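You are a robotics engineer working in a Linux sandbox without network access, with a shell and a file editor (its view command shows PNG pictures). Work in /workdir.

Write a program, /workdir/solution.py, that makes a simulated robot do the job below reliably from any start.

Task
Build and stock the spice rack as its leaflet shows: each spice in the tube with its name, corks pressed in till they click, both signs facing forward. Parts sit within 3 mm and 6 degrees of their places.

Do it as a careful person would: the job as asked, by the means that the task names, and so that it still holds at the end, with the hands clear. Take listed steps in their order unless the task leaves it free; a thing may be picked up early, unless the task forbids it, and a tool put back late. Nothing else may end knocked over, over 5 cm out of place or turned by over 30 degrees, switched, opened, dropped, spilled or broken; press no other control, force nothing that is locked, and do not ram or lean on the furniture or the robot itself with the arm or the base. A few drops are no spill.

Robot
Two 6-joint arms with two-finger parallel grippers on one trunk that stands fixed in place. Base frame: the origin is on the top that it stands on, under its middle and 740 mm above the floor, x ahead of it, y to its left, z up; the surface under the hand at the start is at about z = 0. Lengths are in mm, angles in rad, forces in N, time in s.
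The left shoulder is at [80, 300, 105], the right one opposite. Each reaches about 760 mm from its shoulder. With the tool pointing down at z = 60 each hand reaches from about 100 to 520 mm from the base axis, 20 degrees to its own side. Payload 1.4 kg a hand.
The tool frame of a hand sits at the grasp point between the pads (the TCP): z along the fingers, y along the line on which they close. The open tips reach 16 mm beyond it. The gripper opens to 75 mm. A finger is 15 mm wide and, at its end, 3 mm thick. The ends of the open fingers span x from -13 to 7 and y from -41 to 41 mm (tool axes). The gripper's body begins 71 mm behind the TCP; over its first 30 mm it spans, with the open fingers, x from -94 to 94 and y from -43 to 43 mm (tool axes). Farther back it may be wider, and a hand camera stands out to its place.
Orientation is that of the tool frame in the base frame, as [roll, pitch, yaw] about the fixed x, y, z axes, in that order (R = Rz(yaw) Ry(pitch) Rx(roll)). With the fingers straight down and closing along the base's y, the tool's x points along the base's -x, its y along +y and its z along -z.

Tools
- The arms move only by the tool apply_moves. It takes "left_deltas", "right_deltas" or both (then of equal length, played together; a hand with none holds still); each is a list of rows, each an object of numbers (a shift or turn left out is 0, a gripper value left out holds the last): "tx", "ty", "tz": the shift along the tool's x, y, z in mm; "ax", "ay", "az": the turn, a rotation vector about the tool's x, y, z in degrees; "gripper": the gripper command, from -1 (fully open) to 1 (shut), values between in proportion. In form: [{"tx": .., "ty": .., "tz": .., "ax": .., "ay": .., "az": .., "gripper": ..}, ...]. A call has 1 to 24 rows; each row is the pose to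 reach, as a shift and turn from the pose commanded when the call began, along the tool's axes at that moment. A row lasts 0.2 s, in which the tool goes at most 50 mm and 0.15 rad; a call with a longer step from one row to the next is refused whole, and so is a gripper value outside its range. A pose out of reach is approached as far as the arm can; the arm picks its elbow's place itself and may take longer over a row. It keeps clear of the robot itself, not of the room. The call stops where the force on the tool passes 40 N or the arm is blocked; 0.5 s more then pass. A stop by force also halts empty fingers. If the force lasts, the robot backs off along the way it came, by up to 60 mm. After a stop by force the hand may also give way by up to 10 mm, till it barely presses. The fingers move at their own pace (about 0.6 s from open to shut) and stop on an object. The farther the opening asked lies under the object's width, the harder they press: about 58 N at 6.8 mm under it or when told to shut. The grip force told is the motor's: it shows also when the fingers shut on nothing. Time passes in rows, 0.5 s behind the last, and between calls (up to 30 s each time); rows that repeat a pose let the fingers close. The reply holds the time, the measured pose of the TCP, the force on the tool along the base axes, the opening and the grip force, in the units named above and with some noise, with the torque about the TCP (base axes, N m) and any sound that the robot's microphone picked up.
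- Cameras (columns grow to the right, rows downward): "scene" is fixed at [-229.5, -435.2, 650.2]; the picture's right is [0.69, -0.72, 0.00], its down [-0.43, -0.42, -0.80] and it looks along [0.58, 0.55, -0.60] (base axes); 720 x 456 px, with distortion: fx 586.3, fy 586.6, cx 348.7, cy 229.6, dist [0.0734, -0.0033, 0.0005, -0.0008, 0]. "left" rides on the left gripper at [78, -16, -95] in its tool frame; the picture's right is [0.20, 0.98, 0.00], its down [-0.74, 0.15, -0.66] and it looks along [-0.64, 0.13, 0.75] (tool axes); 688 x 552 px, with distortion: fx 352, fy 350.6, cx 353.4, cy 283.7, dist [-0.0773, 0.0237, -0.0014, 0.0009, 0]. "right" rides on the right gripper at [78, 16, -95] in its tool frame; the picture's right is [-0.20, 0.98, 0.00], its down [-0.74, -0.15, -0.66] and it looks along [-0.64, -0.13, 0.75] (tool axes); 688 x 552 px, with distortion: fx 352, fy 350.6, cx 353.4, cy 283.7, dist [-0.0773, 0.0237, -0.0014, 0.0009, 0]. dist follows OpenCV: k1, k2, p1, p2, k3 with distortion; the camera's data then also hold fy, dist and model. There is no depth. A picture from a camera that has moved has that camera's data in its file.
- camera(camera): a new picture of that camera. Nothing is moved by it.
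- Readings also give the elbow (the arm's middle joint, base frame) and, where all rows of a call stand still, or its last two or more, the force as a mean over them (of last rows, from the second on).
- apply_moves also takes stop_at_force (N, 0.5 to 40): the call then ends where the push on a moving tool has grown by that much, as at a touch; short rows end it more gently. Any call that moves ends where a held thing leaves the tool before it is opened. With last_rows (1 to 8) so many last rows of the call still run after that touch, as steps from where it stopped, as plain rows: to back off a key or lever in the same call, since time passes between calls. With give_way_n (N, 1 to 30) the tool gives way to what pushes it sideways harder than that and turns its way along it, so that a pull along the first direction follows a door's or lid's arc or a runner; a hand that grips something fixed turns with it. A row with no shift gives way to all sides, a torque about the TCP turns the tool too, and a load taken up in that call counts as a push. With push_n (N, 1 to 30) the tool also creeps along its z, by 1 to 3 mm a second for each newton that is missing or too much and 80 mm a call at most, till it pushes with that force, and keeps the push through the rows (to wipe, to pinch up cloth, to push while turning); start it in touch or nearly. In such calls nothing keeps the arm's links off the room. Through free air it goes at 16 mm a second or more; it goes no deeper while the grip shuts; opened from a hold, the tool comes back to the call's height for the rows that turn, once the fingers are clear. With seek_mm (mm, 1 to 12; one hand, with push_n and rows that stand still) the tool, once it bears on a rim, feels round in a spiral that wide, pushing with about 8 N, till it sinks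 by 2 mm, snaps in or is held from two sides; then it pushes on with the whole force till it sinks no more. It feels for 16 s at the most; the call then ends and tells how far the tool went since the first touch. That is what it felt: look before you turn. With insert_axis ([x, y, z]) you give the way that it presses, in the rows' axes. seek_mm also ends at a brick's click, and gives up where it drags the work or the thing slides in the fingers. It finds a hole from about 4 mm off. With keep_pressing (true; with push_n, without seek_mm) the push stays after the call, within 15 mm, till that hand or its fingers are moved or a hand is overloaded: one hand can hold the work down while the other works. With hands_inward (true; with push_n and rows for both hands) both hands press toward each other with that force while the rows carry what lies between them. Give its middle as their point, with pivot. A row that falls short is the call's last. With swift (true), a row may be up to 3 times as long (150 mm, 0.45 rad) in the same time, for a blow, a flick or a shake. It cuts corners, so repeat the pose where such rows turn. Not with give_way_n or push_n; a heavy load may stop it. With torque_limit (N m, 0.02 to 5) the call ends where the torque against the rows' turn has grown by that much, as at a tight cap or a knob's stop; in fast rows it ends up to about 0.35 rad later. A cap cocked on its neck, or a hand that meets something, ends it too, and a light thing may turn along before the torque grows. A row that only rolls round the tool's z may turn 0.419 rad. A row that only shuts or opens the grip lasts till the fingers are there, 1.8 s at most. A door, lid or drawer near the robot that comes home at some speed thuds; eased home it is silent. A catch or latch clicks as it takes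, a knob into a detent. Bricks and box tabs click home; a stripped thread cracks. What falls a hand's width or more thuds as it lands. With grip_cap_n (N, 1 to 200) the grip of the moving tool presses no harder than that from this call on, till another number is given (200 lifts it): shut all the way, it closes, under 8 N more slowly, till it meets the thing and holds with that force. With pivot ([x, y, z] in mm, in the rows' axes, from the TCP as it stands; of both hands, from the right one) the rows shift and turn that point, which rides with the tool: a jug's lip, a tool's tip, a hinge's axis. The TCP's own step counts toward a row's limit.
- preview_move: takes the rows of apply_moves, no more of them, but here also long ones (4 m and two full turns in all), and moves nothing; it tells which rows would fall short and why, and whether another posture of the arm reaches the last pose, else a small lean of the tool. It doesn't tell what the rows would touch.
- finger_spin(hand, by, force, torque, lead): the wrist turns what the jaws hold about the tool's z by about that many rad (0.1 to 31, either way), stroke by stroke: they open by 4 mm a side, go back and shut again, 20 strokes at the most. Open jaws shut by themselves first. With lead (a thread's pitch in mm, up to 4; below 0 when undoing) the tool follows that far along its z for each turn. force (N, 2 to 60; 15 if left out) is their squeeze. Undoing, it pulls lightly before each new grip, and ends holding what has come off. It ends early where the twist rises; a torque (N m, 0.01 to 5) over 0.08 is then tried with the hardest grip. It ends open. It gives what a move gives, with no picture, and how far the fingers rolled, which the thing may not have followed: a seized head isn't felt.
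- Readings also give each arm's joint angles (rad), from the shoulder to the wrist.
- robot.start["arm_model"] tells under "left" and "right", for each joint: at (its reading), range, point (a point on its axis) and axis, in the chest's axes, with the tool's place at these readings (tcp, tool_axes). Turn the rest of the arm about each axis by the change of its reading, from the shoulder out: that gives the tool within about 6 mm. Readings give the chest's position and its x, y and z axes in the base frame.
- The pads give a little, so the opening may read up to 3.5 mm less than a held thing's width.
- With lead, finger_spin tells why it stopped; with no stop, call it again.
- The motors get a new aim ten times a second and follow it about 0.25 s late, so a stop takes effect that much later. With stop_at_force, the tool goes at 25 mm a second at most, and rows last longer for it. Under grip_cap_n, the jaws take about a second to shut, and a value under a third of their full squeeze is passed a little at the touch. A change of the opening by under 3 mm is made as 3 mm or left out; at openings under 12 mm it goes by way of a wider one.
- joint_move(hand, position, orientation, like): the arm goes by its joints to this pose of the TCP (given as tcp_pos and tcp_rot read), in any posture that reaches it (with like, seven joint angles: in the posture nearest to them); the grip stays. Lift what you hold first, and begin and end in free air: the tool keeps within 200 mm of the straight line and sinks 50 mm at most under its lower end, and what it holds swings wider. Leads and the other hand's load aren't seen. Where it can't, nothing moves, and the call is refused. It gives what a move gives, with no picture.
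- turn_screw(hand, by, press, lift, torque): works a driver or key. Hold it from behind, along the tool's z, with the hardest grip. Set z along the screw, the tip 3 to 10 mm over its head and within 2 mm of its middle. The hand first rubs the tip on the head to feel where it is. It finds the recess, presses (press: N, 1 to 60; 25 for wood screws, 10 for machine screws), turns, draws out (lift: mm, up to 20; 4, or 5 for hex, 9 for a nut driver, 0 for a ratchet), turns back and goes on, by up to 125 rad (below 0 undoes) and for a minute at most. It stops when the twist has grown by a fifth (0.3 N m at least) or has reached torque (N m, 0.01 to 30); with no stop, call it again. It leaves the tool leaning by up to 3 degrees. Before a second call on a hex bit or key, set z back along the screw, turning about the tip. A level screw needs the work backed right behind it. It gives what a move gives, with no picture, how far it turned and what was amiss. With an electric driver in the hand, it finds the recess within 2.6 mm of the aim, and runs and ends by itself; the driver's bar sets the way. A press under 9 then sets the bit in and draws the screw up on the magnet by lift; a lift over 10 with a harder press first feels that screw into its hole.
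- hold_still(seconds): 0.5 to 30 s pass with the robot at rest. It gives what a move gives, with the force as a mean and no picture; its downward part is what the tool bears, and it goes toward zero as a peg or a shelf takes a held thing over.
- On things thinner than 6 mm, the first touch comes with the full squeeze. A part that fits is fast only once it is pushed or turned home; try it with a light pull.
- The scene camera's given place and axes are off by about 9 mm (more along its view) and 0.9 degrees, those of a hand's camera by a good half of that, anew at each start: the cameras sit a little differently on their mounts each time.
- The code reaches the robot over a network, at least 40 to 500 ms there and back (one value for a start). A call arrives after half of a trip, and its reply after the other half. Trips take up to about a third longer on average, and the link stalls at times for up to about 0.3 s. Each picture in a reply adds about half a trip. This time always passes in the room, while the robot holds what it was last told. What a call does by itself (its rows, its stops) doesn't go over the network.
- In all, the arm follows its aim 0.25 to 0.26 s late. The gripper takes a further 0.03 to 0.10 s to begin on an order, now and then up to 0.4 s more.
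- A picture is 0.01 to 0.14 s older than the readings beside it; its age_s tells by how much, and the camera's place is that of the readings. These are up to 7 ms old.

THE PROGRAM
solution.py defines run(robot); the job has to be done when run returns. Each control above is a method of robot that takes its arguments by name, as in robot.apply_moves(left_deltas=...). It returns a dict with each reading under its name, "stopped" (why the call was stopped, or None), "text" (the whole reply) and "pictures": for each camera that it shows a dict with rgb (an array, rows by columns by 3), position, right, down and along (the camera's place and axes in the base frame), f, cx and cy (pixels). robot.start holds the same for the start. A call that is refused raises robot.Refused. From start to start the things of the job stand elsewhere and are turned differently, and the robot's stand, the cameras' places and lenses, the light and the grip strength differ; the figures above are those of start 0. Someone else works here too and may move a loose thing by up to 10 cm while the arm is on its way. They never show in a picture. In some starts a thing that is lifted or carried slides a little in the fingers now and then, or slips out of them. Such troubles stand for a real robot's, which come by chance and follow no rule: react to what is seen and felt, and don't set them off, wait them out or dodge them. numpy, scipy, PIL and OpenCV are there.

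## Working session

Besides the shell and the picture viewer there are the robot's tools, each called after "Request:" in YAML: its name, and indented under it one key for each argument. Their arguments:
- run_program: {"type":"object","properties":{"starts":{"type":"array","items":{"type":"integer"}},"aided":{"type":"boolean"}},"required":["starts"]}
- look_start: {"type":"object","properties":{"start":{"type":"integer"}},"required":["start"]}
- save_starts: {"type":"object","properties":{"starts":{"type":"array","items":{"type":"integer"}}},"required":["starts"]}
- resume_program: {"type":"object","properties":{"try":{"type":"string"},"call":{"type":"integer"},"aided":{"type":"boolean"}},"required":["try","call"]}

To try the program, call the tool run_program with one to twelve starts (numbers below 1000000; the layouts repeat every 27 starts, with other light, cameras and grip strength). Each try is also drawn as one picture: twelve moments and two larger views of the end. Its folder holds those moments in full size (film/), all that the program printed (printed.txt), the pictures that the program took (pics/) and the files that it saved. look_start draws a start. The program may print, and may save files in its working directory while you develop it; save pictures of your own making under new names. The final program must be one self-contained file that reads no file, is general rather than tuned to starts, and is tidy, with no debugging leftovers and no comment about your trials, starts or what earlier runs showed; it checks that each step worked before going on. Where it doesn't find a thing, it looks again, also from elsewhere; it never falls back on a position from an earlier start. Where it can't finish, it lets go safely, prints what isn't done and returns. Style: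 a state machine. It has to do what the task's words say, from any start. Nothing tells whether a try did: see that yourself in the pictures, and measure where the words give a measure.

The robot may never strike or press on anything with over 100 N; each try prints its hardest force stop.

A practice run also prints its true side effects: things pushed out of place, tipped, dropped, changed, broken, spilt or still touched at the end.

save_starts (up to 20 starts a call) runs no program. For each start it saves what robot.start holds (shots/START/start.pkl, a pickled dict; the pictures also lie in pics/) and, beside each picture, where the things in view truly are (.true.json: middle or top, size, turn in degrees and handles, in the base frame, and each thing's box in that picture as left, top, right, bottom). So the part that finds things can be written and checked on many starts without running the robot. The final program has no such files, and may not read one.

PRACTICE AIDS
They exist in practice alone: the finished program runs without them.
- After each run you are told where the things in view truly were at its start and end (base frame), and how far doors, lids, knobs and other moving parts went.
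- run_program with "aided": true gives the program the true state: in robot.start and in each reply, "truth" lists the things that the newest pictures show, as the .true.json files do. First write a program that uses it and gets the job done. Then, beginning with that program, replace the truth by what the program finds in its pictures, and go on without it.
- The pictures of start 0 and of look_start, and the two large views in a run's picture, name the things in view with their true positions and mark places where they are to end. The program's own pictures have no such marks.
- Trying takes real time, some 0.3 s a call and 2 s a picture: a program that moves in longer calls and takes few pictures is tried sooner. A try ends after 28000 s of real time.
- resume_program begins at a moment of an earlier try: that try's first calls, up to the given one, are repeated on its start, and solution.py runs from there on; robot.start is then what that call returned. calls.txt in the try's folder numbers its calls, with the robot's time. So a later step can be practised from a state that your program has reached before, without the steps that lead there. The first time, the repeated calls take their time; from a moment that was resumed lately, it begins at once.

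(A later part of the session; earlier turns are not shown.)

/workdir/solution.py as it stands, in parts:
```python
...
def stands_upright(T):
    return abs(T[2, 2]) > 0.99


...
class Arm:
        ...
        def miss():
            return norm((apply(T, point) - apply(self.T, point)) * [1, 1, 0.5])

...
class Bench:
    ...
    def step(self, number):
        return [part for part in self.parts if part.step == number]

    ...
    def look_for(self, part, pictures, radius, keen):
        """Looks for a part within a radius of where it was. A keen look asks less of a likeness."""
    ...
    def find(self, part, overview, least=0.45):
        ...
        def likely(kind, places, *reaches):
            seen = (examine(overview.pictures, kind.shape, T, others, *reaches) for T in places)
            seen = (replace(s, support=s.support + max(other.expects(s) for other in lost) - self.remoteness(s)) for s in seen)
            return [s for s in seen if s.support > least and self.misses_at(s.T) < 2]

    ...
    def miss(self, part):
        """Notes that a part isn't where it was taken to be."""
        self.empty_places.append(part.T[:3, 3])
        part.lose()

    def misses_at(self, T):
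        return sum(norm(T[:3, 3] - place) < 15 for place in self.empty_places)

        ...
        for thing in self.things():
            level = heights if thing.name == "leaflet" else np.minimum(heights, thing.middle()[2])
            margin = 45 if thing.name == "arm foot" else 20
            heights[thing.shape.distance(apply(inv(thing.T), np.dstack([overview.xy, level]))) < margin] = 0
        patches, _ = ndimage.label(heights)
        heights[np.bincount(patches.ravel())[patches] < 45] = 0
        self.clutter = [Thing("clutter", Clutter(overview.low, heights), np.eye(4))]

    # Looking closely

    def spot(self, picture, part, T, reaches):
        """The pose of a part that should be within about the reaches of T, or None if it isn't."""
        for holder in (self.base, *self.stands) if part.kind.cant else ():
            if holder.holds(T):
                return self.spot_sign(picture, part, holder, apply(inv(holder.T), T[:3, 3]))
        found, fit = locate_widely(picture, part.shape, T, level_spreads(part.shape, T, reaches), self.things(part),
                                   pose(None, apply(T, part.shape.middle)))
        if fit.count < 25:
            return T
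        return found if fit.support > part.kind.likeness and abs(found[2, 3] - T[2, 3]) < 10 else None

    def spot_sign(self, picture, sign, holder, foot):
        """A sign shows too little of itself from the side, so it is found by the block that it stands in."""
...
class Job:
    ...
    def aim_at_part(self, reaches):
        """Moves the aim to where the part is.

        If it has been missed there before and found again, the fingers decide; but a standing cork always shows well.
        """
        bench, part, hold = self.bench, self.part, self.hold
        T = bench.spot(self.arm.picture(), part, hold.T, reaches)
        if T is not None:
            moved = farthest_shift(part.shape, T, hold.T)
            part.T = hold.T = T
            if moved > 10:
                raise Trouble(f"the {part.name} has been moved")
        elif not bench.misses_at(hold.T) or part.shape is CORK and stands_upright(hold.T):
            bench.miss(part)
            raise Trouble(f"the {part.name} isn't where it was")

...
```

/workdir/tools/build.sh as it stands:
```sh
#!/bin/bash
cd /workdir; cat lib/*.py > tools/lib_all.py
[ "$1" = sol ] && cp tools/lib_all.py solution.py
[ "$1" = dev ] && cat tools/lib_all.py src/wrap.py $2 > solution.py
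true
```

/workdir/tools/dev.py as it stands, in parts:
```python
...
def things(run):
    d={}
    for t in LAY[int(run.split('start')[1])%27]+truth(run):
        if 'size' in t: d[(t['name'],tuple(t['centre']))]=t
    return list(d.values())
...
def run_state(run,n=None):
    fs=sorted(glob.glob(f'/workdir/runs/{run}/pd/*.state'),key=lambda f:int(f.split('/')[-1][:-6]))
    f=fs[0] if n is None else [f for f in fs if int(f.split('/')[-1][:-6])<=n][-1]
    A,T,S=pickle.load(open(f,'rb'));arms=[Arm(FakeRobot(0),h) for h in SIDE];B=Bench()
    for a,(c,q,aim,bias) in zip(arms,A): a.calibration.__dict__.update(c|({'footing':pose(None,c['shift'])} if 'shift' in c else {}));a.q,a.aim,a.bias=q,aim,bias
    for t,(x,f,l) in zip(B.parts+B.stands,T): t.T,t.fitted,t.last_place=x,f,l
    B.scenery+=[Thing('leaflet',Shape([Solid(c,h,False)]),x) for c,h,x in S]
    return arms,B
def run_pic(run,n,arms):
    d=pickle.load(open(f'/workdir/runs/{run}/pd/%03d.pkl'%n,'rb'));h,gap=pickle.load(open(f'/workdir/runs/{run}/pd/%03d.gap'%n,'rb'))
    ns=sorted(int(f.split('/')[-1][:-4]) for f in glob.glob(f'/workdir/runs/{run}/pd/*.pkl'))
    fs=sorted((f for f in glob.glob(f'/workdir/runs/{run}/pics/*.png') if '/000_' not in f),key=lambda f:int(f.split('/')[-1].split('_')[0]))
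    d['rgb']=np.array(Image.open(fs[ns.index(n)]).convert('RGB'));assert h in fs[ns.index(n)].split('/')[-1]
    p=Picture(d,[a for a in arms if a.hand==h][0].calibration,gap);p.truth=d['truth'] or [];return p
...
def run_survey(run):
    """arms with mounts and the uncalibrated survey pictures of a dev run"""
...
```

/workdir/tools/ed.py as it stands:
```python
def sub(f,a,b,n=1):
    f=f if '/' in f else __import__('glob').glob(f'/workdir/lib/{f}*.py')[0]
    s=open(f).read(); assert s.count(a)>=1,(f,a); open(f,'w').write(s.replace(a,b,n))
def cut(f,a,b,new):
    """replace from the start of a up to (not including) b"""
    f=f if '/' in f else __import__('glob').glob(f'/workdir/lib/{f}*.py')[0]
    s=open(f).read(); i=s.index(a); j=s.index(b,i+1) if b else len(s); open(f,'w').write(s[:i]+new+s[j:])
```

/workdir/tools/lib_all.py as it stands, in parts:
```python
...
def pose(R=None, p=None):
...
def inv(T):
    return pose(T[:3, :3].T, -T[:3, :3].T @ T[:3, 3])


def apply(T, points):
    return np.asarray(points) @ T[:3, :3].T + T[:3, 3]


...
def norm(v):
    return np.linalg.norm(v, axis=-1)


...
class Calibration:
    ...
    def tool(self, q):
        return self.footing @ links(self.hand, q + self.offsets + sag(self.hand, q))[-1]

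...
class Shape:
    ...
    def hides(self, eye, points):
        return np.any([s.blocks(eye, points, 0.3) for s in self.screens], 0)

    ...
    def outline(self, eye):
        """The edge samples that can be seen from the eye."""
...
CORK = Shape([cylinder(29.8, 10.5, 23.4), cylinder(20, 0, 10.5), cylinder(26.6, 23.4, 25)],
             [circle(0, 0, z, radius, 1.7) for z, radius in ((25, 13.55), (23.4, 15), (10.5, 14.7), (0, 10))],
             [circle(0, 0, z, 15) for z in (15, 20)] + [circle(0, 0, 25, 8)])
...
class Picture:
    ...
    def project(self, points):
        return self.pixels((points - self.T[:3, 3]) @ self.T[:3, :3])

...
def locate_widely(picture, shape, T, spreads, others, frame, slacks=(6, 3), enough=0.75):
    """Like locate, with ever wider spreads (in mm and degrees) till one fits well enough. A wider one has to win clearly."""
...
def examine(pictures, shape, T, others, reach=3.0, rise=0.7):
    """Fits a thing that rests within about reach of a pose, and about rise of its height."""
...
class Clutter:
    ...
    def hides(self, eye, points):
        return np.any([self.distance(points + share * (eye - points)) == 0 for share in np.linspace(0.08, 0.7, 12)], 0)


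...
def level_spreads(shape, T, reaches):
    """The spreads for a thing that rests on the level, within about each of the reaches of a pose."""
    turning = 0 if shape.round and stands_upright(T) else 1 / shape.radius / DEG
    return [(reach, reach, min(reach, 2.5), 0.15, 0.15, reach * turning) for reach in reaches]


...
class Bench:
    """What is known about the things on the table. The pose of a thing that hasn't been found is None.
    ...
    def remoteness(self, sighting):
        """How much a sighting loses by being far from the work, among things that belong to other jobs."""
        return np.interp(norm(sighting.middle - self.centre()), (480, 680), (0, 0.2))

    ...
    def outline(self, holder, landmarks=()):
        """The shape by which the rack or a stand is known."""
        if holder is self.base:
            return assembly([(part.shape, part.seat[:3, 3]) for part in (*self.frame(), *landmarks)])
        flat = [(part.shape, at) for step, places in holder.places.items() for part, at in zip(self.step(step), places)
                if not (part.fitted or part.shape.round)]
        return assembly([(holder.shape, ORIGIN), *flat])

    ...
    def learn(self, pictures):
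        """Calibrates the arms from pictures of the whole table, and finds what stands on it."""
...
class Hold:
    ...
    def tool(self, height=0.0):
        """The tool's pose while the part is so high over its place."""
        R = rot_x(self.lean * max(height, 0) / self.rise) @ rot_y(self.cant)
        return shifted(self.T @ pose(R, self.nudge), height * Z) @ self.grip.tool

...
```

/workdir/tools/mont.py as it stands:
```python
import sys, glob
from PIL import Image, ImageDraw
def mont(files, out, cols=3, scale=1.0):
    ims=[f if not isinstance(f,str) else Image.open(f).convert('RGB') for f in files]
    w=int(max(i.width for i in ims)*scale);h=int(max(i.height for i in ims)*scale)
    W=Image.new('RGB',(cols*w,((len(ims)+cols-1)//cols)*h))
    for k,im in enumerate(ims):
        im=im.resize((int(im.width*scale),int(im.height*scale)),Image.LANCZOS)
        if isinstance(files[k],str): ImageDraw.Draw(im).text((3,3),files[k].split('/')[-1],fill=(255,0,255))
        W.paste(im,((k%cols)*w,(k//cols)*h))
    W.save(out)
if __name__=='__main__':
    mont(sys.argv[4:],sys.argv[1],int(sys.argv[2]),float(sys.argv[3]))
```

```bash
cd /workdir; ls runs/046_start299/pics/*.png | sed 's/.*\///' | sort -n | tr '\n' ' '; echo; grep -n "camera" runs/046_start299/calls.txt | tail -130 | head -5; head -5 runs/046_start299/calls.txt; timeout 200 tools/py /tmp/r290.py 046_start299
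```

```text
000_left.png 000_right.png 000_scene.png 006_left.png 008_left.png 010_left.png 019_right.png 021_right.png 023_right.png 028_left.png 031_left.png 034_left.png 036_left.png 039_left.png 041_left.png 044_left.png 046_left.png 049_left.png 051_left.png 054_left.png 057_left.png 059_left.png 062_left.png 068_right.png 070_right.png 073_right.png 075_right.png 078_right.png 080_right.png 082_right.png 085_right.png 087_right.png 090_right.png 097_left.png 102_left.png 108_left.png 110_left.png 114_left.png 122_left.png 127_left.png 129_left.png 132_left.png 139_left.png 143_left.png 146_left.png 151_left.png 156_left.png 158_left.png 162_left.png 169_left.png 172_left.png 177_left.png 182_left.png 187_left.png 189_left.png 194_left.png 202_left.png 205_left.png 210_left.png 216_left.png 220_left.png 222_left.png 226_left.png 242_left.png 245_left.png 248_left.png 253_left.png 258_left.png 260_left.png 262_left.png 278_left.png 281_left.png 289_right.png 295_right.png 303_right.png 306_right.png 311_right.png 326_right.png 329_right.png 335_left.png 340_left.png 345_left.png 347_left.png 349_left.png 359_left.png 363_left.png 366_left.png 371_left.png 376_left.png 378_left.png 381_left.png 393_left.png 398_left.png 404_left.png 408_left.png 414_left.png 416_left.png 420_left.png 432_left.png 437_left.png 444_left.png 448_left.png 452_left.png 454_left.png 456_left.png 469_left.png 472_left.png 474_left.png 477_right.png 479_right.png 481_right.png 483_right.png 485_right.png 493_left.png 497_left.png 503_left.png 505_left.png 509_left.png 522_left.png 525_left.png 527_left.png 530_right.png 532_right.png 534_right.png 537_right.png 539_right.png 541_right.png 544_right.png 546_right.png 548_right.png 551_left.png 553_left.png 556_left.png 558_left.png 561_left.png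 563_left.png 566_right.png 569_right.png 571_right.png 573_right.png 575_right.png 577_right.png 579_right.png 582_right.png 586_left.png 594_right.png 596_right.png 598_right.png 602_left.png 604_left.png 606_left.png 609_left.png 612_left.png 614_left.png 617_left.png 621_right.png 623_right.png 626_right.png 628_right.png 636_left.png 639_left.png 641_left.png 643_left.png 645_left.png 648_right.png 650_right.png 655_right.png 657_right.png 659_right.png 661_right.png 663_right.png 665_right.png 667_right.png 670_right.png 672_right.png 675_right.png 677_right.png 679_right.png 681_right.png 683_right.png 686_right.png 689_right.png 691_right.png 695_left.png 698_left.png 700_left.png 702_left.png 
167:167 485.9 s camera
172:172 497.2 s camera
177:177 512.9 s camera
181:181 518.1 s camera
183:183 522.1 s camera
1 2.3 s apply_moves
2 3.4 s joint_move
3 6.5 s apply_moves
4 7.5 s apply_moves
5 7.9 s camera
top rail [(np.float64(0.83), array([239.,  65.,  -0.]), array([-0.4 , -0.75]))]
header sign [(np.float64(0.76), array([451., -23.,   7.]), array([-0.17, -0.36]))]
left upright [(np.float64(0.79), array([375.,   1.,   7.]), array([-0.57, -1.07])), (np.float64(0.63), array([378., -54.,   7.]), array([-0.56, -1.03]))]
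price sign [(np.float64(0.74), array([310., -30.,   6.]), array([-0.3 , -0.92]))]
cinnamon [(np.float64(0.77), array([428., 350.,   4.]), array([-0.51, -0.89])), (np.float64(0.73), array([248., 350.,   4.]), array([-0.1 , -0.71])), (np.float64(0.64), array([338., 350.,   4.]), array([-0.31, -0.61]))]
red tube [(np.float64(0.77), array([262., 278.,   0.]), array([-0.59, -0.86])), (np.float64(0.77), array([168., 317.,   0.]), array([ 0.12, -0.44])), (np.float64(0.72), array([459., 456.,   0.]), array([0.11, 0.4 ]))]
cork of the red tube [(np.float64(0.63), array([ 140., -159.,    1.]), array([-0.34, -0.78])), (np.float64(0.62), array([ 359., -184.,    1.]), array([-0.39, -0.88])), (np.float64(0.58), array([120., 145.,   0.]), array([-0.28, -0.66]))]
2088 0.62 [ 359. -184.    1.] [-0.39 -0.88] 0.19 right
1686 0.63 [ 140. -159.    1.] [-0.34 -0.78] 0.08 right
1444 0.58 [120. 145.   0.] [-0.28 -0.66] 0.06 left
1368 0.28 [ 227. -274.    0.] [-0.34 -0.8 ] 0.09 right
1346 0.36 [ 469. -279.    0.] [-0.34 -0.79] 0.08 right
1295 0.35 [ 466. -181.    0.] [-0.36 -0.8 ] 0.11 right
1266 0.25 [ 414. -159.    0.] [-0.2  -0.36] 0.37 right
1191 0.15 [163. 345.  -0.] [-0.15 -0.39] 0.36 left
1180 0.36 [ 35. 796.   0.] [ 0.16 -0.02] 0.83 left
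1146 0.30 [ 414. -267.   -0.] [-0.34 -0.71] 0.05 rightTraceback (most recent call last):
  File "/tmp/r290.py", line 21, in <module>
    e=examine(P,CORK,T,others);print(sc,'%.2f'%e.support,e.T[:3,3].round(),e.tint,'%.2f'%norm(e.tint-B.step(6)[0].tint),best_views(P,CORK,T,others)[0].hand)
                                                                                                                        ~~~~~~~~~~~~~~~~~~~~~~~~~~~^^^
IndexError: list index out of range
```

```bash
cd /workdir; cat > /tmp/m299.py <<'E'
from dev import *
from PIL import Image, ImageDraw
run='046_start299';arms,B=run_state(run)
ims=[]
for n in (474,477,479,481,483,485,530,532,534,537,539,541):
    pic=run_pic(run,n,arms);tool=pic.calibration.tool(pic.q)[:3,3]
    T=pose(None,[359,-184,1])
    F,fit=locate_widely(pic,CORK,T,level_spreads(CORK,T,(2.5,5,12)),[],pose(None,apply(T,CORK.middle)))
    print(n,pic.hand,tool.round(),F[:3,3].round(),'%.2f'%fit.support,fit.count)
    im=Image.fromarray(pic.rgb.astype('uint8'));d=ImageDraw.Draw(im)
    u=pic.project(np.array([[359,-184,8.]]))[0]
    d.ellipse([u[0]-40,u[1]-40,u[0]+40,u[1]+40],outline='red')
    im=im.rotate(180);ImageDraw.Draw(im).text((5,5),str(n),fill='red')
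    ims.append(im.resize((516,414)))
W=Image.new('RGB',(516*4,414*3))
for k,im in enumerate(ims):W.paste(im,(k%4*516,k//4*414))
W.save('/tmp/m299.png')
E
timeout 200 tools/py /tmp/m299.py; sed -n '466,490p' runs/046_start299/calls.txt
```

```text
474 left [323. -95. 197.] [ 360. -184.    1.] 0.63 151
477 right [ 281. -252.  253.] [ 358. -183.    0.] 0.64 152
479 right [ 306. -106.  234.] [ 358. -184.    0.] 0.61 149
481 right [ 210. -205.  179.] [ 359. -185.    1.] 0.52 146
483 right [ 309. -171.  189.] [ 359. -184.    1.] 0.61 140
485 right [306. -86. 176.] [ 359. -185.    1.] 0.70 159
530 right [ 333. -396.  209.] [ 363. -183.    4.] 0.28 46
532 right [ 347. -346.  203.] [ 359. -184.    1.] 0.66 36
534 right [ 209. -206.  179.] [ 359. -185.    1.] 0.54 147
537 right [ 310. -171.  190.] [ 359. -183.    1.] 0.63 140
539 right [306. -86. 176.] [ 359. -185.    0.] 0.70 159
541 right [ 279. -395.  212.] [ 359. -184.    1.] 0.00 0
466 1528.0 s camera
467 1536.3 s apply_moves
468 1536.7 s camera
469 1542.5 s apply_moves
470 1548.3 s apply_moves
471 1548.6 s camera
472 1551.4 s apply_moves
473 1551.7 s camera
474 1556.3 s apply_moves
475 1556.6 s camera
476 1561.2 s apply_moves
477 1561.5 s camera
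478 1567.3 s apply_moves
479 1567.7 s camera
480 1579.6 s apply_moves
481 1580.0 s camera
482 1586.0 s apply_moves
483 1588.8 s apply_moves
484 1589.2 s camera
485 1591.6 s apply_moves
486 1592.0 s camera
487 1597.4 s apply_moves
488 1597.7 s camera
489 1601.5 s apply_moves
490 1606.5 s apply_moves
```

View /tmp/m299.png

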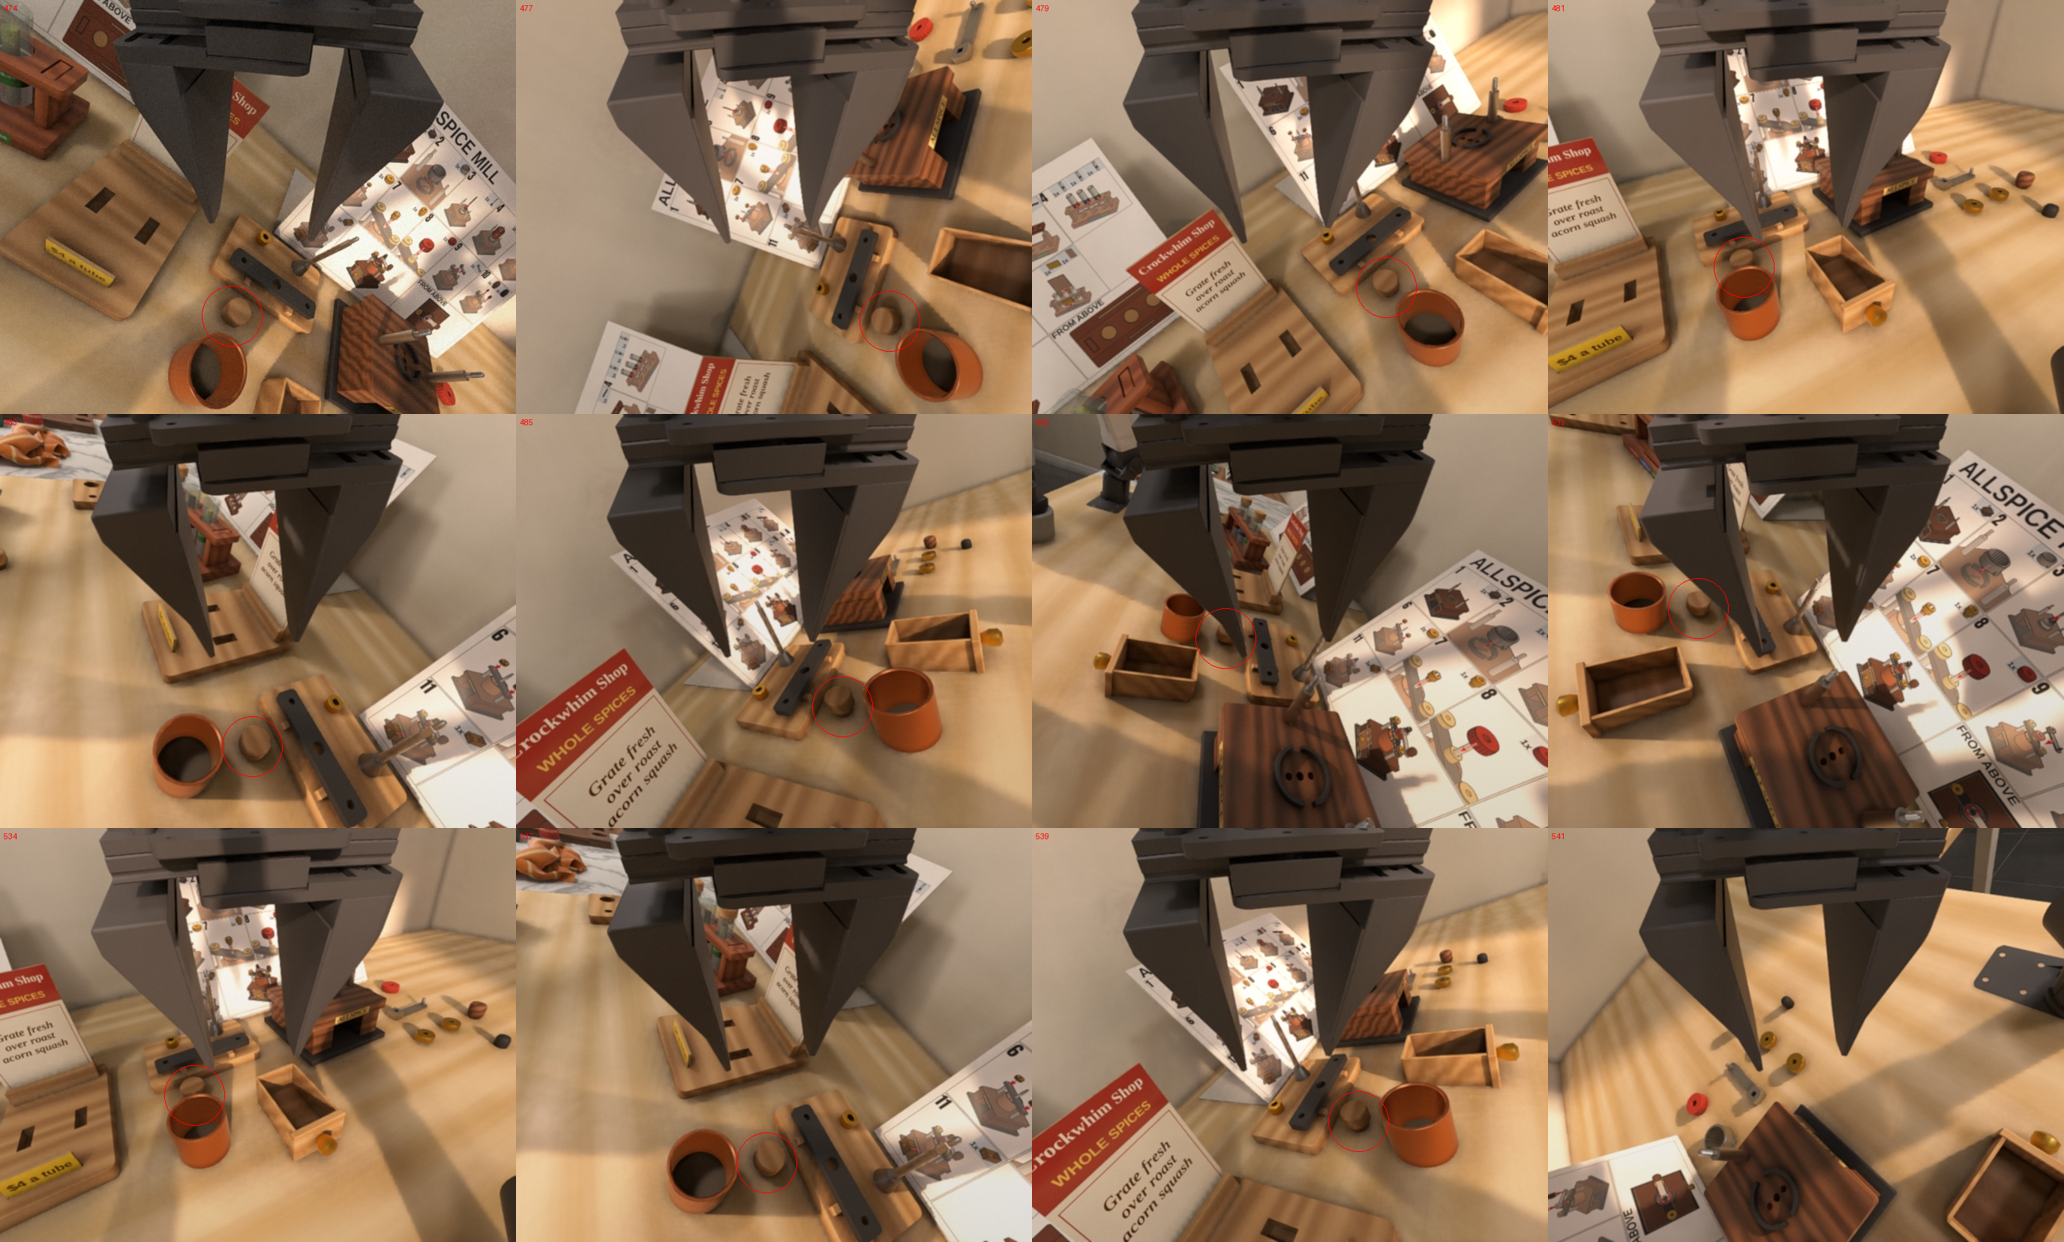

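```bash
cd /workdir; cat > /tmp/m299.py <<'E'
from dev import *
from PIL import Image, ImageDraw
run='046_start299';arms,B=run_state(run)
ims=[]
for n in (469,472,525,527):
    pic=run_pic(run,n,arms);tool=pic.calibration.tool(pic.q)[:3,3]
    T=pose(None,[359,-184,1])
    for others in ([],[t for t in B.things() if t.shape is not CORK]):
        F,fit=locate_widely(pic,CORK,T,level_spreads(CORK,T,(2.5,5,12)),others,pose(None,apply(T,CORK.middle)))
        print(n,pic.hand,tool.round(),F[:3,3].round(),'%.2f'%fit.support,fit.count)
    im=Image.fromarray(pic.rgb.astype('uint8'));d=ImageDraw.Draw(im)
    for u in pic.project(apply(F,CORK.outline(apply(inv(F),pic.T[:3,3]))[:,:3])): d.point(tuple(u),fill='lime')
    im=im.rotate(180);ImageDraw.Draw(im).text((5,5),str(n),fill='red')
    ims.append(im)
W=Image.new('RGB',(688*2,552*2))
for k,im in enumerate(ims):W.paste(im,(k%2*688,k//2*552))
W.save('/tmp/m299.png')
E
timeout 200 tools/py /tmp/m299.py; grep -n "likeness" lib/60_parts.py; sed -n '/^def locate/,$p' lib/40_vision.py
```

```text
469 left [372. 254. 168.] [ 361. -184.    0.] 0.74 146
469 left [372. 254. 168.] [ 361. -184.    0.] 0.74 146
472 left [ 334. -167.   67.] [ 359. -183.    1.] 0.37 145
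472 left [ 334. -167.   67.] [ 359. -183.    1.] 0.37 145
525 left [ 333. -168.   66.] [ 358. -184.   -0.] 0.36 145
525 left [ 333. -168.   66.] [ 358. -184.   -0.] 0.36 145
527 left [ 217. -130.  198.] [ 361. -183.    2.] 0.70 155
527 left [ 217. -130.  198.] [ 361. -183.    2.] 0.70 155
109:    likeness: float = 0.4           # the least share of its edges that a close look has to show
156:BASE_KIND = Kind(BASE, base_grips(), 1, likeness=0.55)
159:RAIL_KIND = Kind(RAIL, rail_grips(), 2, 12, (12,), likeness=0.66)
162:CORK_KIND = rolling_kind(CORK, cork_grips(), 18, entry=10.5, pushes=(12, 20, 26, 32), likeness=0.52, tint_play=0.2)
def locate(pictures, shape, T, spread, others, slacks=(), frame=None):
    """Refines a pose, whose six spreads apply in its own frame or in the given one. Returns it with its fit."""
    frame = T if frame is None else frame
    rest = inv(frame) @ T

    def at(x):
        return frame @ twist(x * spread) @ rest

    def views(x):
        return [(p, visible_edges(p, shape, at(x), others), lambda x, into=inv(p.T): into @ at(x)) for p in pictures]

    x = search_edges(views(np.zeros(6)), 6, slacks, 300) if slacks else np.zeros(6)
    fit = fit_edges(views(fit_edges(views(x), x, (5, 3)).x), x, (4, 3, 2, 2))
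    return at(fit.x), fit


def locate_widely(picture, shape, T, spreads, others, frame, slacks=(6, 3), enough=0.75):
    """Like locate, with ever wider spreads (in mm and degrees) till one fits well enough. A wider one has to win clearly."""
    best = None
    for spread in spreads:
        found = locate([picture], shape, T, np.multiply(spread, [1, 1, 1, DEG, DEG, DEG]), others, slacks, frame)
        if best is None or found[1].support * min(found[1].count / (best[1].count + 1), 1) > best[1].support + 0.1:
            best = found
        if best[1].support > enough:
            break
        slacks = (slacks[0] + 4, *slacks)
    return best
```

View /tmp/m299.png

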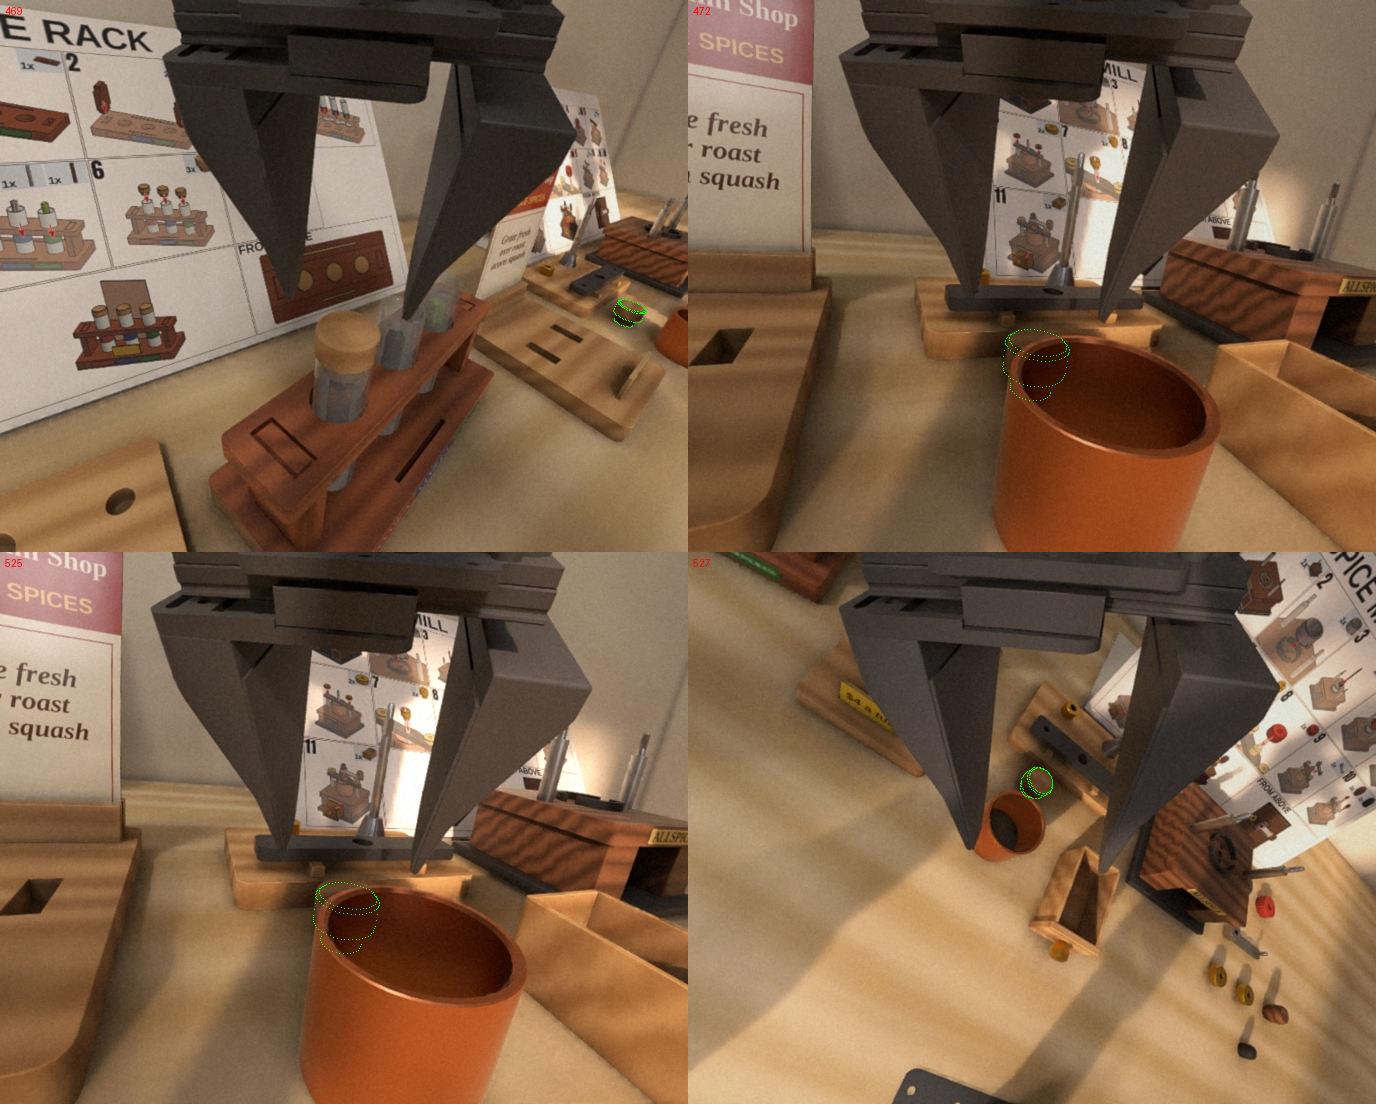

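```bash
cd /workdir; cat > /tmp/h299.py <<'E'
from dev import *
import json,re
run=sys.argv[1];D='/workdir/runs/'+run
arms,P,tr=run_survey(run)
B=Bench();B.learn(P)
ns=sorted(int(f.split('/')[-1].split('_')[0]) for f in glob.glob(D+'/pics/*.json') if '/000_' not in f)
ns=[n for n in ns if n>int(sys.argv[2])]
pics={n:run_pic(run,n,arms) for n in ns}
others=[t for t in B.things() if t.shape is not CORK]
places=eval(sys.argv[3])
for n,p in pics.items():
    tool=p.calibration.tool(p.q)[:3,3]
    if tool[2]<110:
        for at in places:
            if norm(tool[:2]-at[:2])<80:
                T=pose(None,at);pts=apply(T,CORK.cloud)
                print(n,p.hand,tool.round(),at,'hidden %.2f'%B.clutter[0].shape.hides(p.T[:3,3],pts).mean())
        print('  low',n,p.hand,tool.round())
for at in places:
    for k in range(0,len(ns)-5,3):
        ps=[pics[n] for n in ns[k:k+6] if pics[n].calibration.tool(pics[n].q)[2,3]>110]
        if ps:
            e=examine(ps,CORK,pose(None,at),others)
            if e.support>0.3: print(at,ns[k],len(ps),'%.2f'%e.support,e.tint.round(2),'%.2f'%B.remoteness(e))
E
(timeout 150 tools/py /tmp/h299.py 046_start299 470 '[np.array([359,-184,1.])]' > /tmp/a.txt 2>&1 &  timeout 150 tools/py /tmp/h299.py 045_start290 500 '[np.array([528,-448,0.]),np.array([446,-445,0.])]' > /tmp/b.txt 2>&1; wait); cat /tmp/a.txt /tmp/b.txt; grep -n "shunned\|barred" lib/7*.py lib/80*.py; grep -n "def expects" -A10 lib/60_parts.py; cat runs/045_start290/printed.txt | sed -n 10,40p
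```

```text
472 left [ 334. -167.   67.] [ 359. -184.    1.] hidden 1.00
  low 472 left [ 334. -167.   67.]
  low 493 left [108. 151.  69.]
  low 497 left [117. 147.  29.]
  low 503 left [118. 148.  47.]
525 left [ 333. -168.   66.] [ 359. -184.    1.] hidden 1.00
  low 525 left [ 333. -168.   66.]
556 left [ 369. -135.   67.] [ 359. -184.    1.] hidden 0.41
  low 556 left [ 369. -135.   67.]
  low 594 right [ 239. -273.   65.]
612 left [ 378. -207.   61.] [ 359. -184.    1.] hidden 0.05
  low 612 left [ 378. -207.   61.]
  low 636 left [ 221. -244.   65.]
  low 655 right [ 440. -281.   61.]
  low 670 right [ 442. -278.   60.]
686 right [ 372. -184.   65.] [ 359. -184.    1.] hidden 0.00
  low 686 right [ 372. -184.   65.]
[ 359. -184.    1.] 472 5 0.53 [-0.38 -0.85] 0.00
[ 359. -184.    1.] 479 4 0.56 [-0.39 -0.87] 0.00
[ 359. -184.    1.] 485 3 0.70 [-0.4  -0.91] 0.00
[ 359. -184.    1.] 503 4 0.70 [-0.37 -0.86] 0.00
[ 359. -184.    1.] 522 5 0.54 [-0.39 -0.89] 0.00
[ 359. -184.    1.] 530 6 0.58 [-0.39 -0.89] 0.00
[ 359. -184.    1.] 537 6 0.63 [-0.39 -0.86] 0.00
[ 359. -184.    1.] 544 5 0.61 [-0.36 -0.84] 0.00
[ 359. -184.    1.] 551 5 0.63 [-0.37 -0.83] 0.00
[ 359. -184.    1.] 558 6 0.65 [-0.37 -0.82] 0.00
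[ 359. -184.    1.] 566 6 0.50 [-0.38 -0.82] 0.00
[ 359. -184.    1.] 573 6 0.57 [-0.38 -0.84] 0.00
[ 359. -184.    1.] 579 5 0.53 [-0.38 -0.87] 0.00
[ 359. -184.    1.] 594 5 0.50 [-0.39 -0.88] 0.00
[ 359. -184.    1.] 602 5 0.61 [-0.36 -0.83] 0.00
[ 359. -184.    1.] 609 5 0.69 [-0.36 -0.83] 0.00
[ 359. -184.    1.] 617 5 0.59 [-0.38 -0.86] 0.00
[ 359. -184.    1.] 626 5 0.53 [-0.38 -0.85] 0.00
[ 359. -184.    1.] 639 6 0.54 [-0.38 -0.87] 0.00
[ 359. -184.    1.] 645 5 0.55 [-0.38 -0.82] 0.00
[ 359. -184.    1.] 655 5 0.55 [-0.37 -0.8 ] 0.00
[ 359. -184.    1.] 661 5 0.53 [-0.37 -0.79] 0.00
[ 359. -184.    1.] 667 5 0.50 [-0.37 -0.79] 0.00
[ 359. -184.    1.] 675 5 0.55 [-0.38 -0.86] 0.00
[ 359. -184.    1.] 681 5 0.60 [-0.4 -0.9] 0.00
[ 359. -184.    1.] 689 6 0.65 [-0.36 -0.83] 0.00
  low 504 left [348. -44.  43.]
525 right [ 510. -456.   56.] [ 528. -448.    0.] hidden 0.00
525 right [ 510. -456.   56.] [ 446. -445.    0.] hidden 0.00
  low 525 right [ 510. -456.   56.]
576 right [ 438. -459.   67.] [ 446. -445.    0.] hidden 0.00
  low 576 right [ 438. -459.   67.]
581 right [ 446. -445.   27.] [ 446. -445.    0.] hidden 0.00
  low 581 right [ 446. -445.   27.]
  low 606 right [ 434. -364.   83.]
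624 right [ 453. -373.   72.] [ 446. -445.    0.] hidden 0.00
  low 624 right [ 453. -373.   72.]
642 right [ 488. -443.   55.] [ 528. -448.    0.] hidden 0.00
642 right [ 488. -443.   55.] [ 446. -445.    0.] hidden 0.00
  low 642 right [ 488. -443.   55.]
663 right [ 412. -464.   54.] [ 446. -445.    0.] hidden 0.00
  low 663 right [ 412. -464.   54.]
667 right [ 437. -447.   23.] [ 446. -445.    0.] hidden 0.00
  low 667 right [ 437. -447.   23.]
  low 692 left [513.   1.  62.]
  low 697 left [539.   1.  28.]
  low 702 left [538.   3.  45.]
  low 725 left [255.  89.  66.]
  low 732 left [287.  87.  38.]
  low 737 left [287.  89.  57.]
  low 739 left [332. 278.  62.]
  low 742 left [336. 276.  66.]
  low 751 left [336. 277.  49.]
  low 754 left [305. 274.  73.]
[ 528. -448.    0.] 504 4 0.38 [-0.11 -0.26] 0.20
[ 528. -448.    0.] 521 5 0.33 [-0.25 -0.57] 0.20
[ 528. -448.    0.] 537 6 0.31 [-0.31 -0.62] 0.20
[ 528. -448.    0.] 544 6 0.32 [-0.3  -0.56] 0.20
[ 528. -448.    0.] 552 6 0.31 [-0.27 -0.45] 0.20
[ 528. -448.    0.] 560 5 0.39 [-0.27 -0.51] 0.20
[ 528. -448.    0.] 567 4 0.36 [-0.22 -0.48] 0.20
[ 528. -448.    0.] 581 5 0.38 [-0.23 -0.5 ] 0.20
[ 528. -448.    0.] 593 5 0.37 [-0.11 -0.25] 0.20
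[ 528. -448.    0.] 601 5 0.35 [-0.14 -0.33] 0.20
[ 528. -448.    0.] 612 5 0.37 [-0.27 -0.49] 0.20
[ 528. -448.    0.] 618 5 0.37 [-0.29 -0.49] 0.20
[ 528. -448.    0.] 627 6 0.35 [-0.32 -0.6 ] 0.20
[ 528. -448.    0.] 634 5 0.31 [-0.34 -0.62] 0.20
[ 528. -448.    0.] 642 5 0.33 [-0.31 -0.62] 0.20
[ 528. -448.    0.] 649 4 0.49 [-0.34 -0.62] 0.20
[ 528. -448.    0.] 657 4 0.31 [-0.23 -0.49] 0.20
[ 528. -448.    0.] 675 6 0.31 [-0.23 -0.49] 0.20
[ 446. -445.    0.] 504 4 0.48 [-0.16 -0.39] 0.20
[ 446. -445.    0.] 521 5 0.35 [-0.18 -0.49] 0.20
[ 446. -445.    0.] 529 6 0.35 [-0.19 -0.5 ] 0.20
[ 446. -445.    0.] 537 6 0.39 [-0.19 -0.5 ] 0.20
[ 446. -445.    0.] 544 6 0.38 [-0.18 -0.49] 0.20
[ 446. -445.    0.] 552 6 0.42 [-0.18 -0.46] 0.20
[ 446. -445.    0.] 560 5 0.47 [-0.19 -0.47] 0.20
[ 446. -445.    0.] 567 4 0.40 [-0.17 -0.42] 0.20
[ 446. -445.    0.] 581 5 0.40 [-0.17 -0.42] 0.20
[ 446. -445.    0.] 593 5 0.49 [-0.15 -0.37] 0.20
[ 446. -445.    0.] 601 5 0.42 [-0.16 -0.39] 0.20
[ 446. -445.    0.] 612 5 0.38 [-0.17 -0.44] 0.20
[ 446. -445.    0.] 618 5 0.42 [-0.17 -0.45] 0.20
[ 446. -445.    0.] 627 6 0.43 [-0.18 -0.45] 0.20
[ 446. -445.    0.] 634 5 0.43 [-0.18 -0.46] 0.20
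[ 446. -445.    0.] 642 5 0.45 [-0.21 -0.54] 0.20
[ 446. -445.    0.] 649 4 0.54 [-0.27 -0.55] 0.20
[ 446. -445.    0.] 657 4 0.39 [-0.19 -0.51] 0.20
[ 446. -445.    0.] 675 6 0.39 [-0.19 -0.51] 0.20
[ 446. -445.    0.] 692 3 0.55 [-0.45 -0.9 ] 0.20
[ 446. -445.    0.] 705 3 0.55 [-0.45 -0.9 ] 0.20
lib/70_arm.py:30:    barred lists the joint angles that it can't take, and shunned those at which the present part gave trouble.
lib/70_arm.py:40:        self.barred, self.shunned = [], []
lib/70_arm.py:84:            self.barred.append(q)
lib/70_arm.py:99:                self.barred.append(self.q)
lib/70_arm.py:100:                self.shunned.append(aims[-1])
lib/70_arm.py:149:            self.shunned.append(self.q)
lib/80_plan.py:89:        if q is None or elbow_room(q) < 1.5 * DEG or count_near(q, arm.barred):
lib/80_plan.py:100:            + 5 * sum(count_near(q, arm.shunned) for q in ends))
lib/80_plan.py:343:    T, rng = arm.calibration.tool(q), np.random.default_rng(len(arm.shunned))
203:    def expects(self, sighting):
204-        """How much a sighting gains or loses by how likely it is that the lost part looks so, is there and lies that way."""
205-        gain = min(0.0, self.kind.tint_play - norm(sighting.tint - self.tint))
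206-        if self.last_place is None:
207-            return gain
208-        fell = not stands_upright(sighting.T) and not self.handled
209-        return gain + np.interp(norm((sighting.middle - self.last_place)[:2]), (120, 300), (0.08, -0.08)) - 0.1 * fell
210-
211-
212-class Stand(Thing):
213-    """A block in which parts wait. It has places for them by their steps."""
cork of the red tube: in place
cork of the blue tube: in place
REACH: the cork of the green tube isn't where it was
cork of the green tube: not found
cork of the green tube: not found
cork of the green tube: found
GRASP: the cork of the green tube isn't where it was
cork of the green tube: found
REACH: the cork of the green tube isn't where it was
cork of the green tube: found
REACH: the cork of the green tube isn't where it was
cork of the green tube: found
REACH: the cork of the green tube isn't where it was
cork of the green tube: found
GRASP: the fingers missed the cork of the green tube
cork of the green tube: found
cork of the green tube: in place
price sign: in place
header sign: in place
The spice rack is built and stocked.
```

```bash
cd /workdir; cat > /tmp/e1.py <<'E'
from ed import *
sub('90','''        If it has been missed there before and found again, the fingers decide; but a standing cork always shows well.
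        """
        bench, part, hold = self.bench, self.part, self.hold
        T = bench.spot(self.arm.picture(), part, hold.T, reaches)
''','''        If it has been missed there before and found again, the fingers decide. A standing cork that nothing hides
        should show well, so that has to be found again twice.
        """
        bench, part, hold = self.bench, self.part, self.hold
        picture = self.arm.picture()
        T = bench.spot(picture, part, hold.T, reaches)
        in_plain_view = part.shape is CORK and stands_upright(hold.T) and not bench.is_hidden(picture, CORK, hold.T)
''')
sub('90','''        elif not bench.misses_at(hold.T) or part.shape is CORK and stands_upright(hold.T):
''','''        elif bench.misses_at(hold.T) < (2 if in_plain_view else 1):
''')
sub('75','''self.misses_at(s.T) < 2]''','''self.misses_at(s.T) < (4 if s.support > 0.62 else 2)]''')
sub('75','''    # Looking closely

''','''    # Looking closely

    def is_hidden(self, picture, shape, T):
        """Whether clutter stands between the camera and much of a thing at that pose."""
        return any(clutter.shape.hides(picture.T[:3, 3], apply(T, shape.cloud)).mean() > 0.3 for clutter in self.clutter)

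''')
E
PYTHONPATH=tools python /tmp/e1.py; tools/build.sh sol; diff solution.py tools/sol_046.py; awk 'length>130' solution.py; python -c "import ast;ast.parse(open('solution.py').read())"; cp solution.py tools/sol_047.py
cat > /tmp/t1.py <<'E'
from dev import *
run='046_start299'
arms,P,tr=run_survey(run)
B=Bench();B.learn(P)
for n in (472,525,527,686):
    p=run_pic(run,n,arms);print(n,B.is_hidden(p,CORK,pose(None,[359,-184,1])))
part=B.step(6)[1];print([(c.name,c.T[:3,3].round()) for c in B.step(6)])
for k,ns in enumerate(((474,477,479,481,483,485),(527,530,532,534,537,539),(527,530,532,534,537,539),(474,477,479,481,483,485))):
    if part.T is not None: B.miss(part)
    B.look_for(part,[run_pic(run,n,arms) for n in ns],90,False);print(k,None if part.T is None else part.T[:3,3].round())
E
timeout 100 tools/py /tmp/t1.py
```

```text
1668c1668
<             return [s for s in seen if s.support > least and self.misses_at(s.T) < (4 if s.support > 0.62 else 2)]
---
>             return [s for s in seen if s.support > least and self.misses_at(s.T) < 2]
1709,1712d1708
<     def is_hidden(self, picture, shape, T):
<         """Whether clutter stands between the camera and much of a thing at that pose."""
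<         return any(clutter.shape.hides(picture.T[:3, 3], apply(T, shape.cloud)).mean() > 0.3 for clutter in self.clutter)
< 
2492,2493c2488
<         If it has been missed there before and found again, the fingers decide. A standing cork that nothing hides
<         should show well, so that has to be found again twice.
---
>         If it has been missed there before and found again, the fingers decide; but a standing cork always shows well.
2496,2498c2491
<         picture = self.arm.picture()
<         T = bench.spot(picture, part, hold.T, reaches)
<         in_plain_view = part.shape is CORK and stands_upright(hold.T) and not bench.is_hidden(picture, CORK, hold.T)
---
>         T = bench.spot(self.arm.picture(), part, hold.T, reaches)
2504c2497
<         elif bench.misses_at(hold.T) < (2 if in_plain_view else 1):
---
>         elif not bench.misses_at(hold.T) or part.shape is CORK and stands_upright(hold.T):
472 True
525 True
527 False
686 False
[('cork of the red tube', array([ 140., -159.,    1.])), ('cork of the blue tube', array([ 359., -184.,    1.])), ('cork of the green tube', array([120., 145.,   0.]))]
0 [ 359. -184.    1.]
1 [ 359. -184.    1.]
2 [ 359. -184.    1.]
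3 None
```

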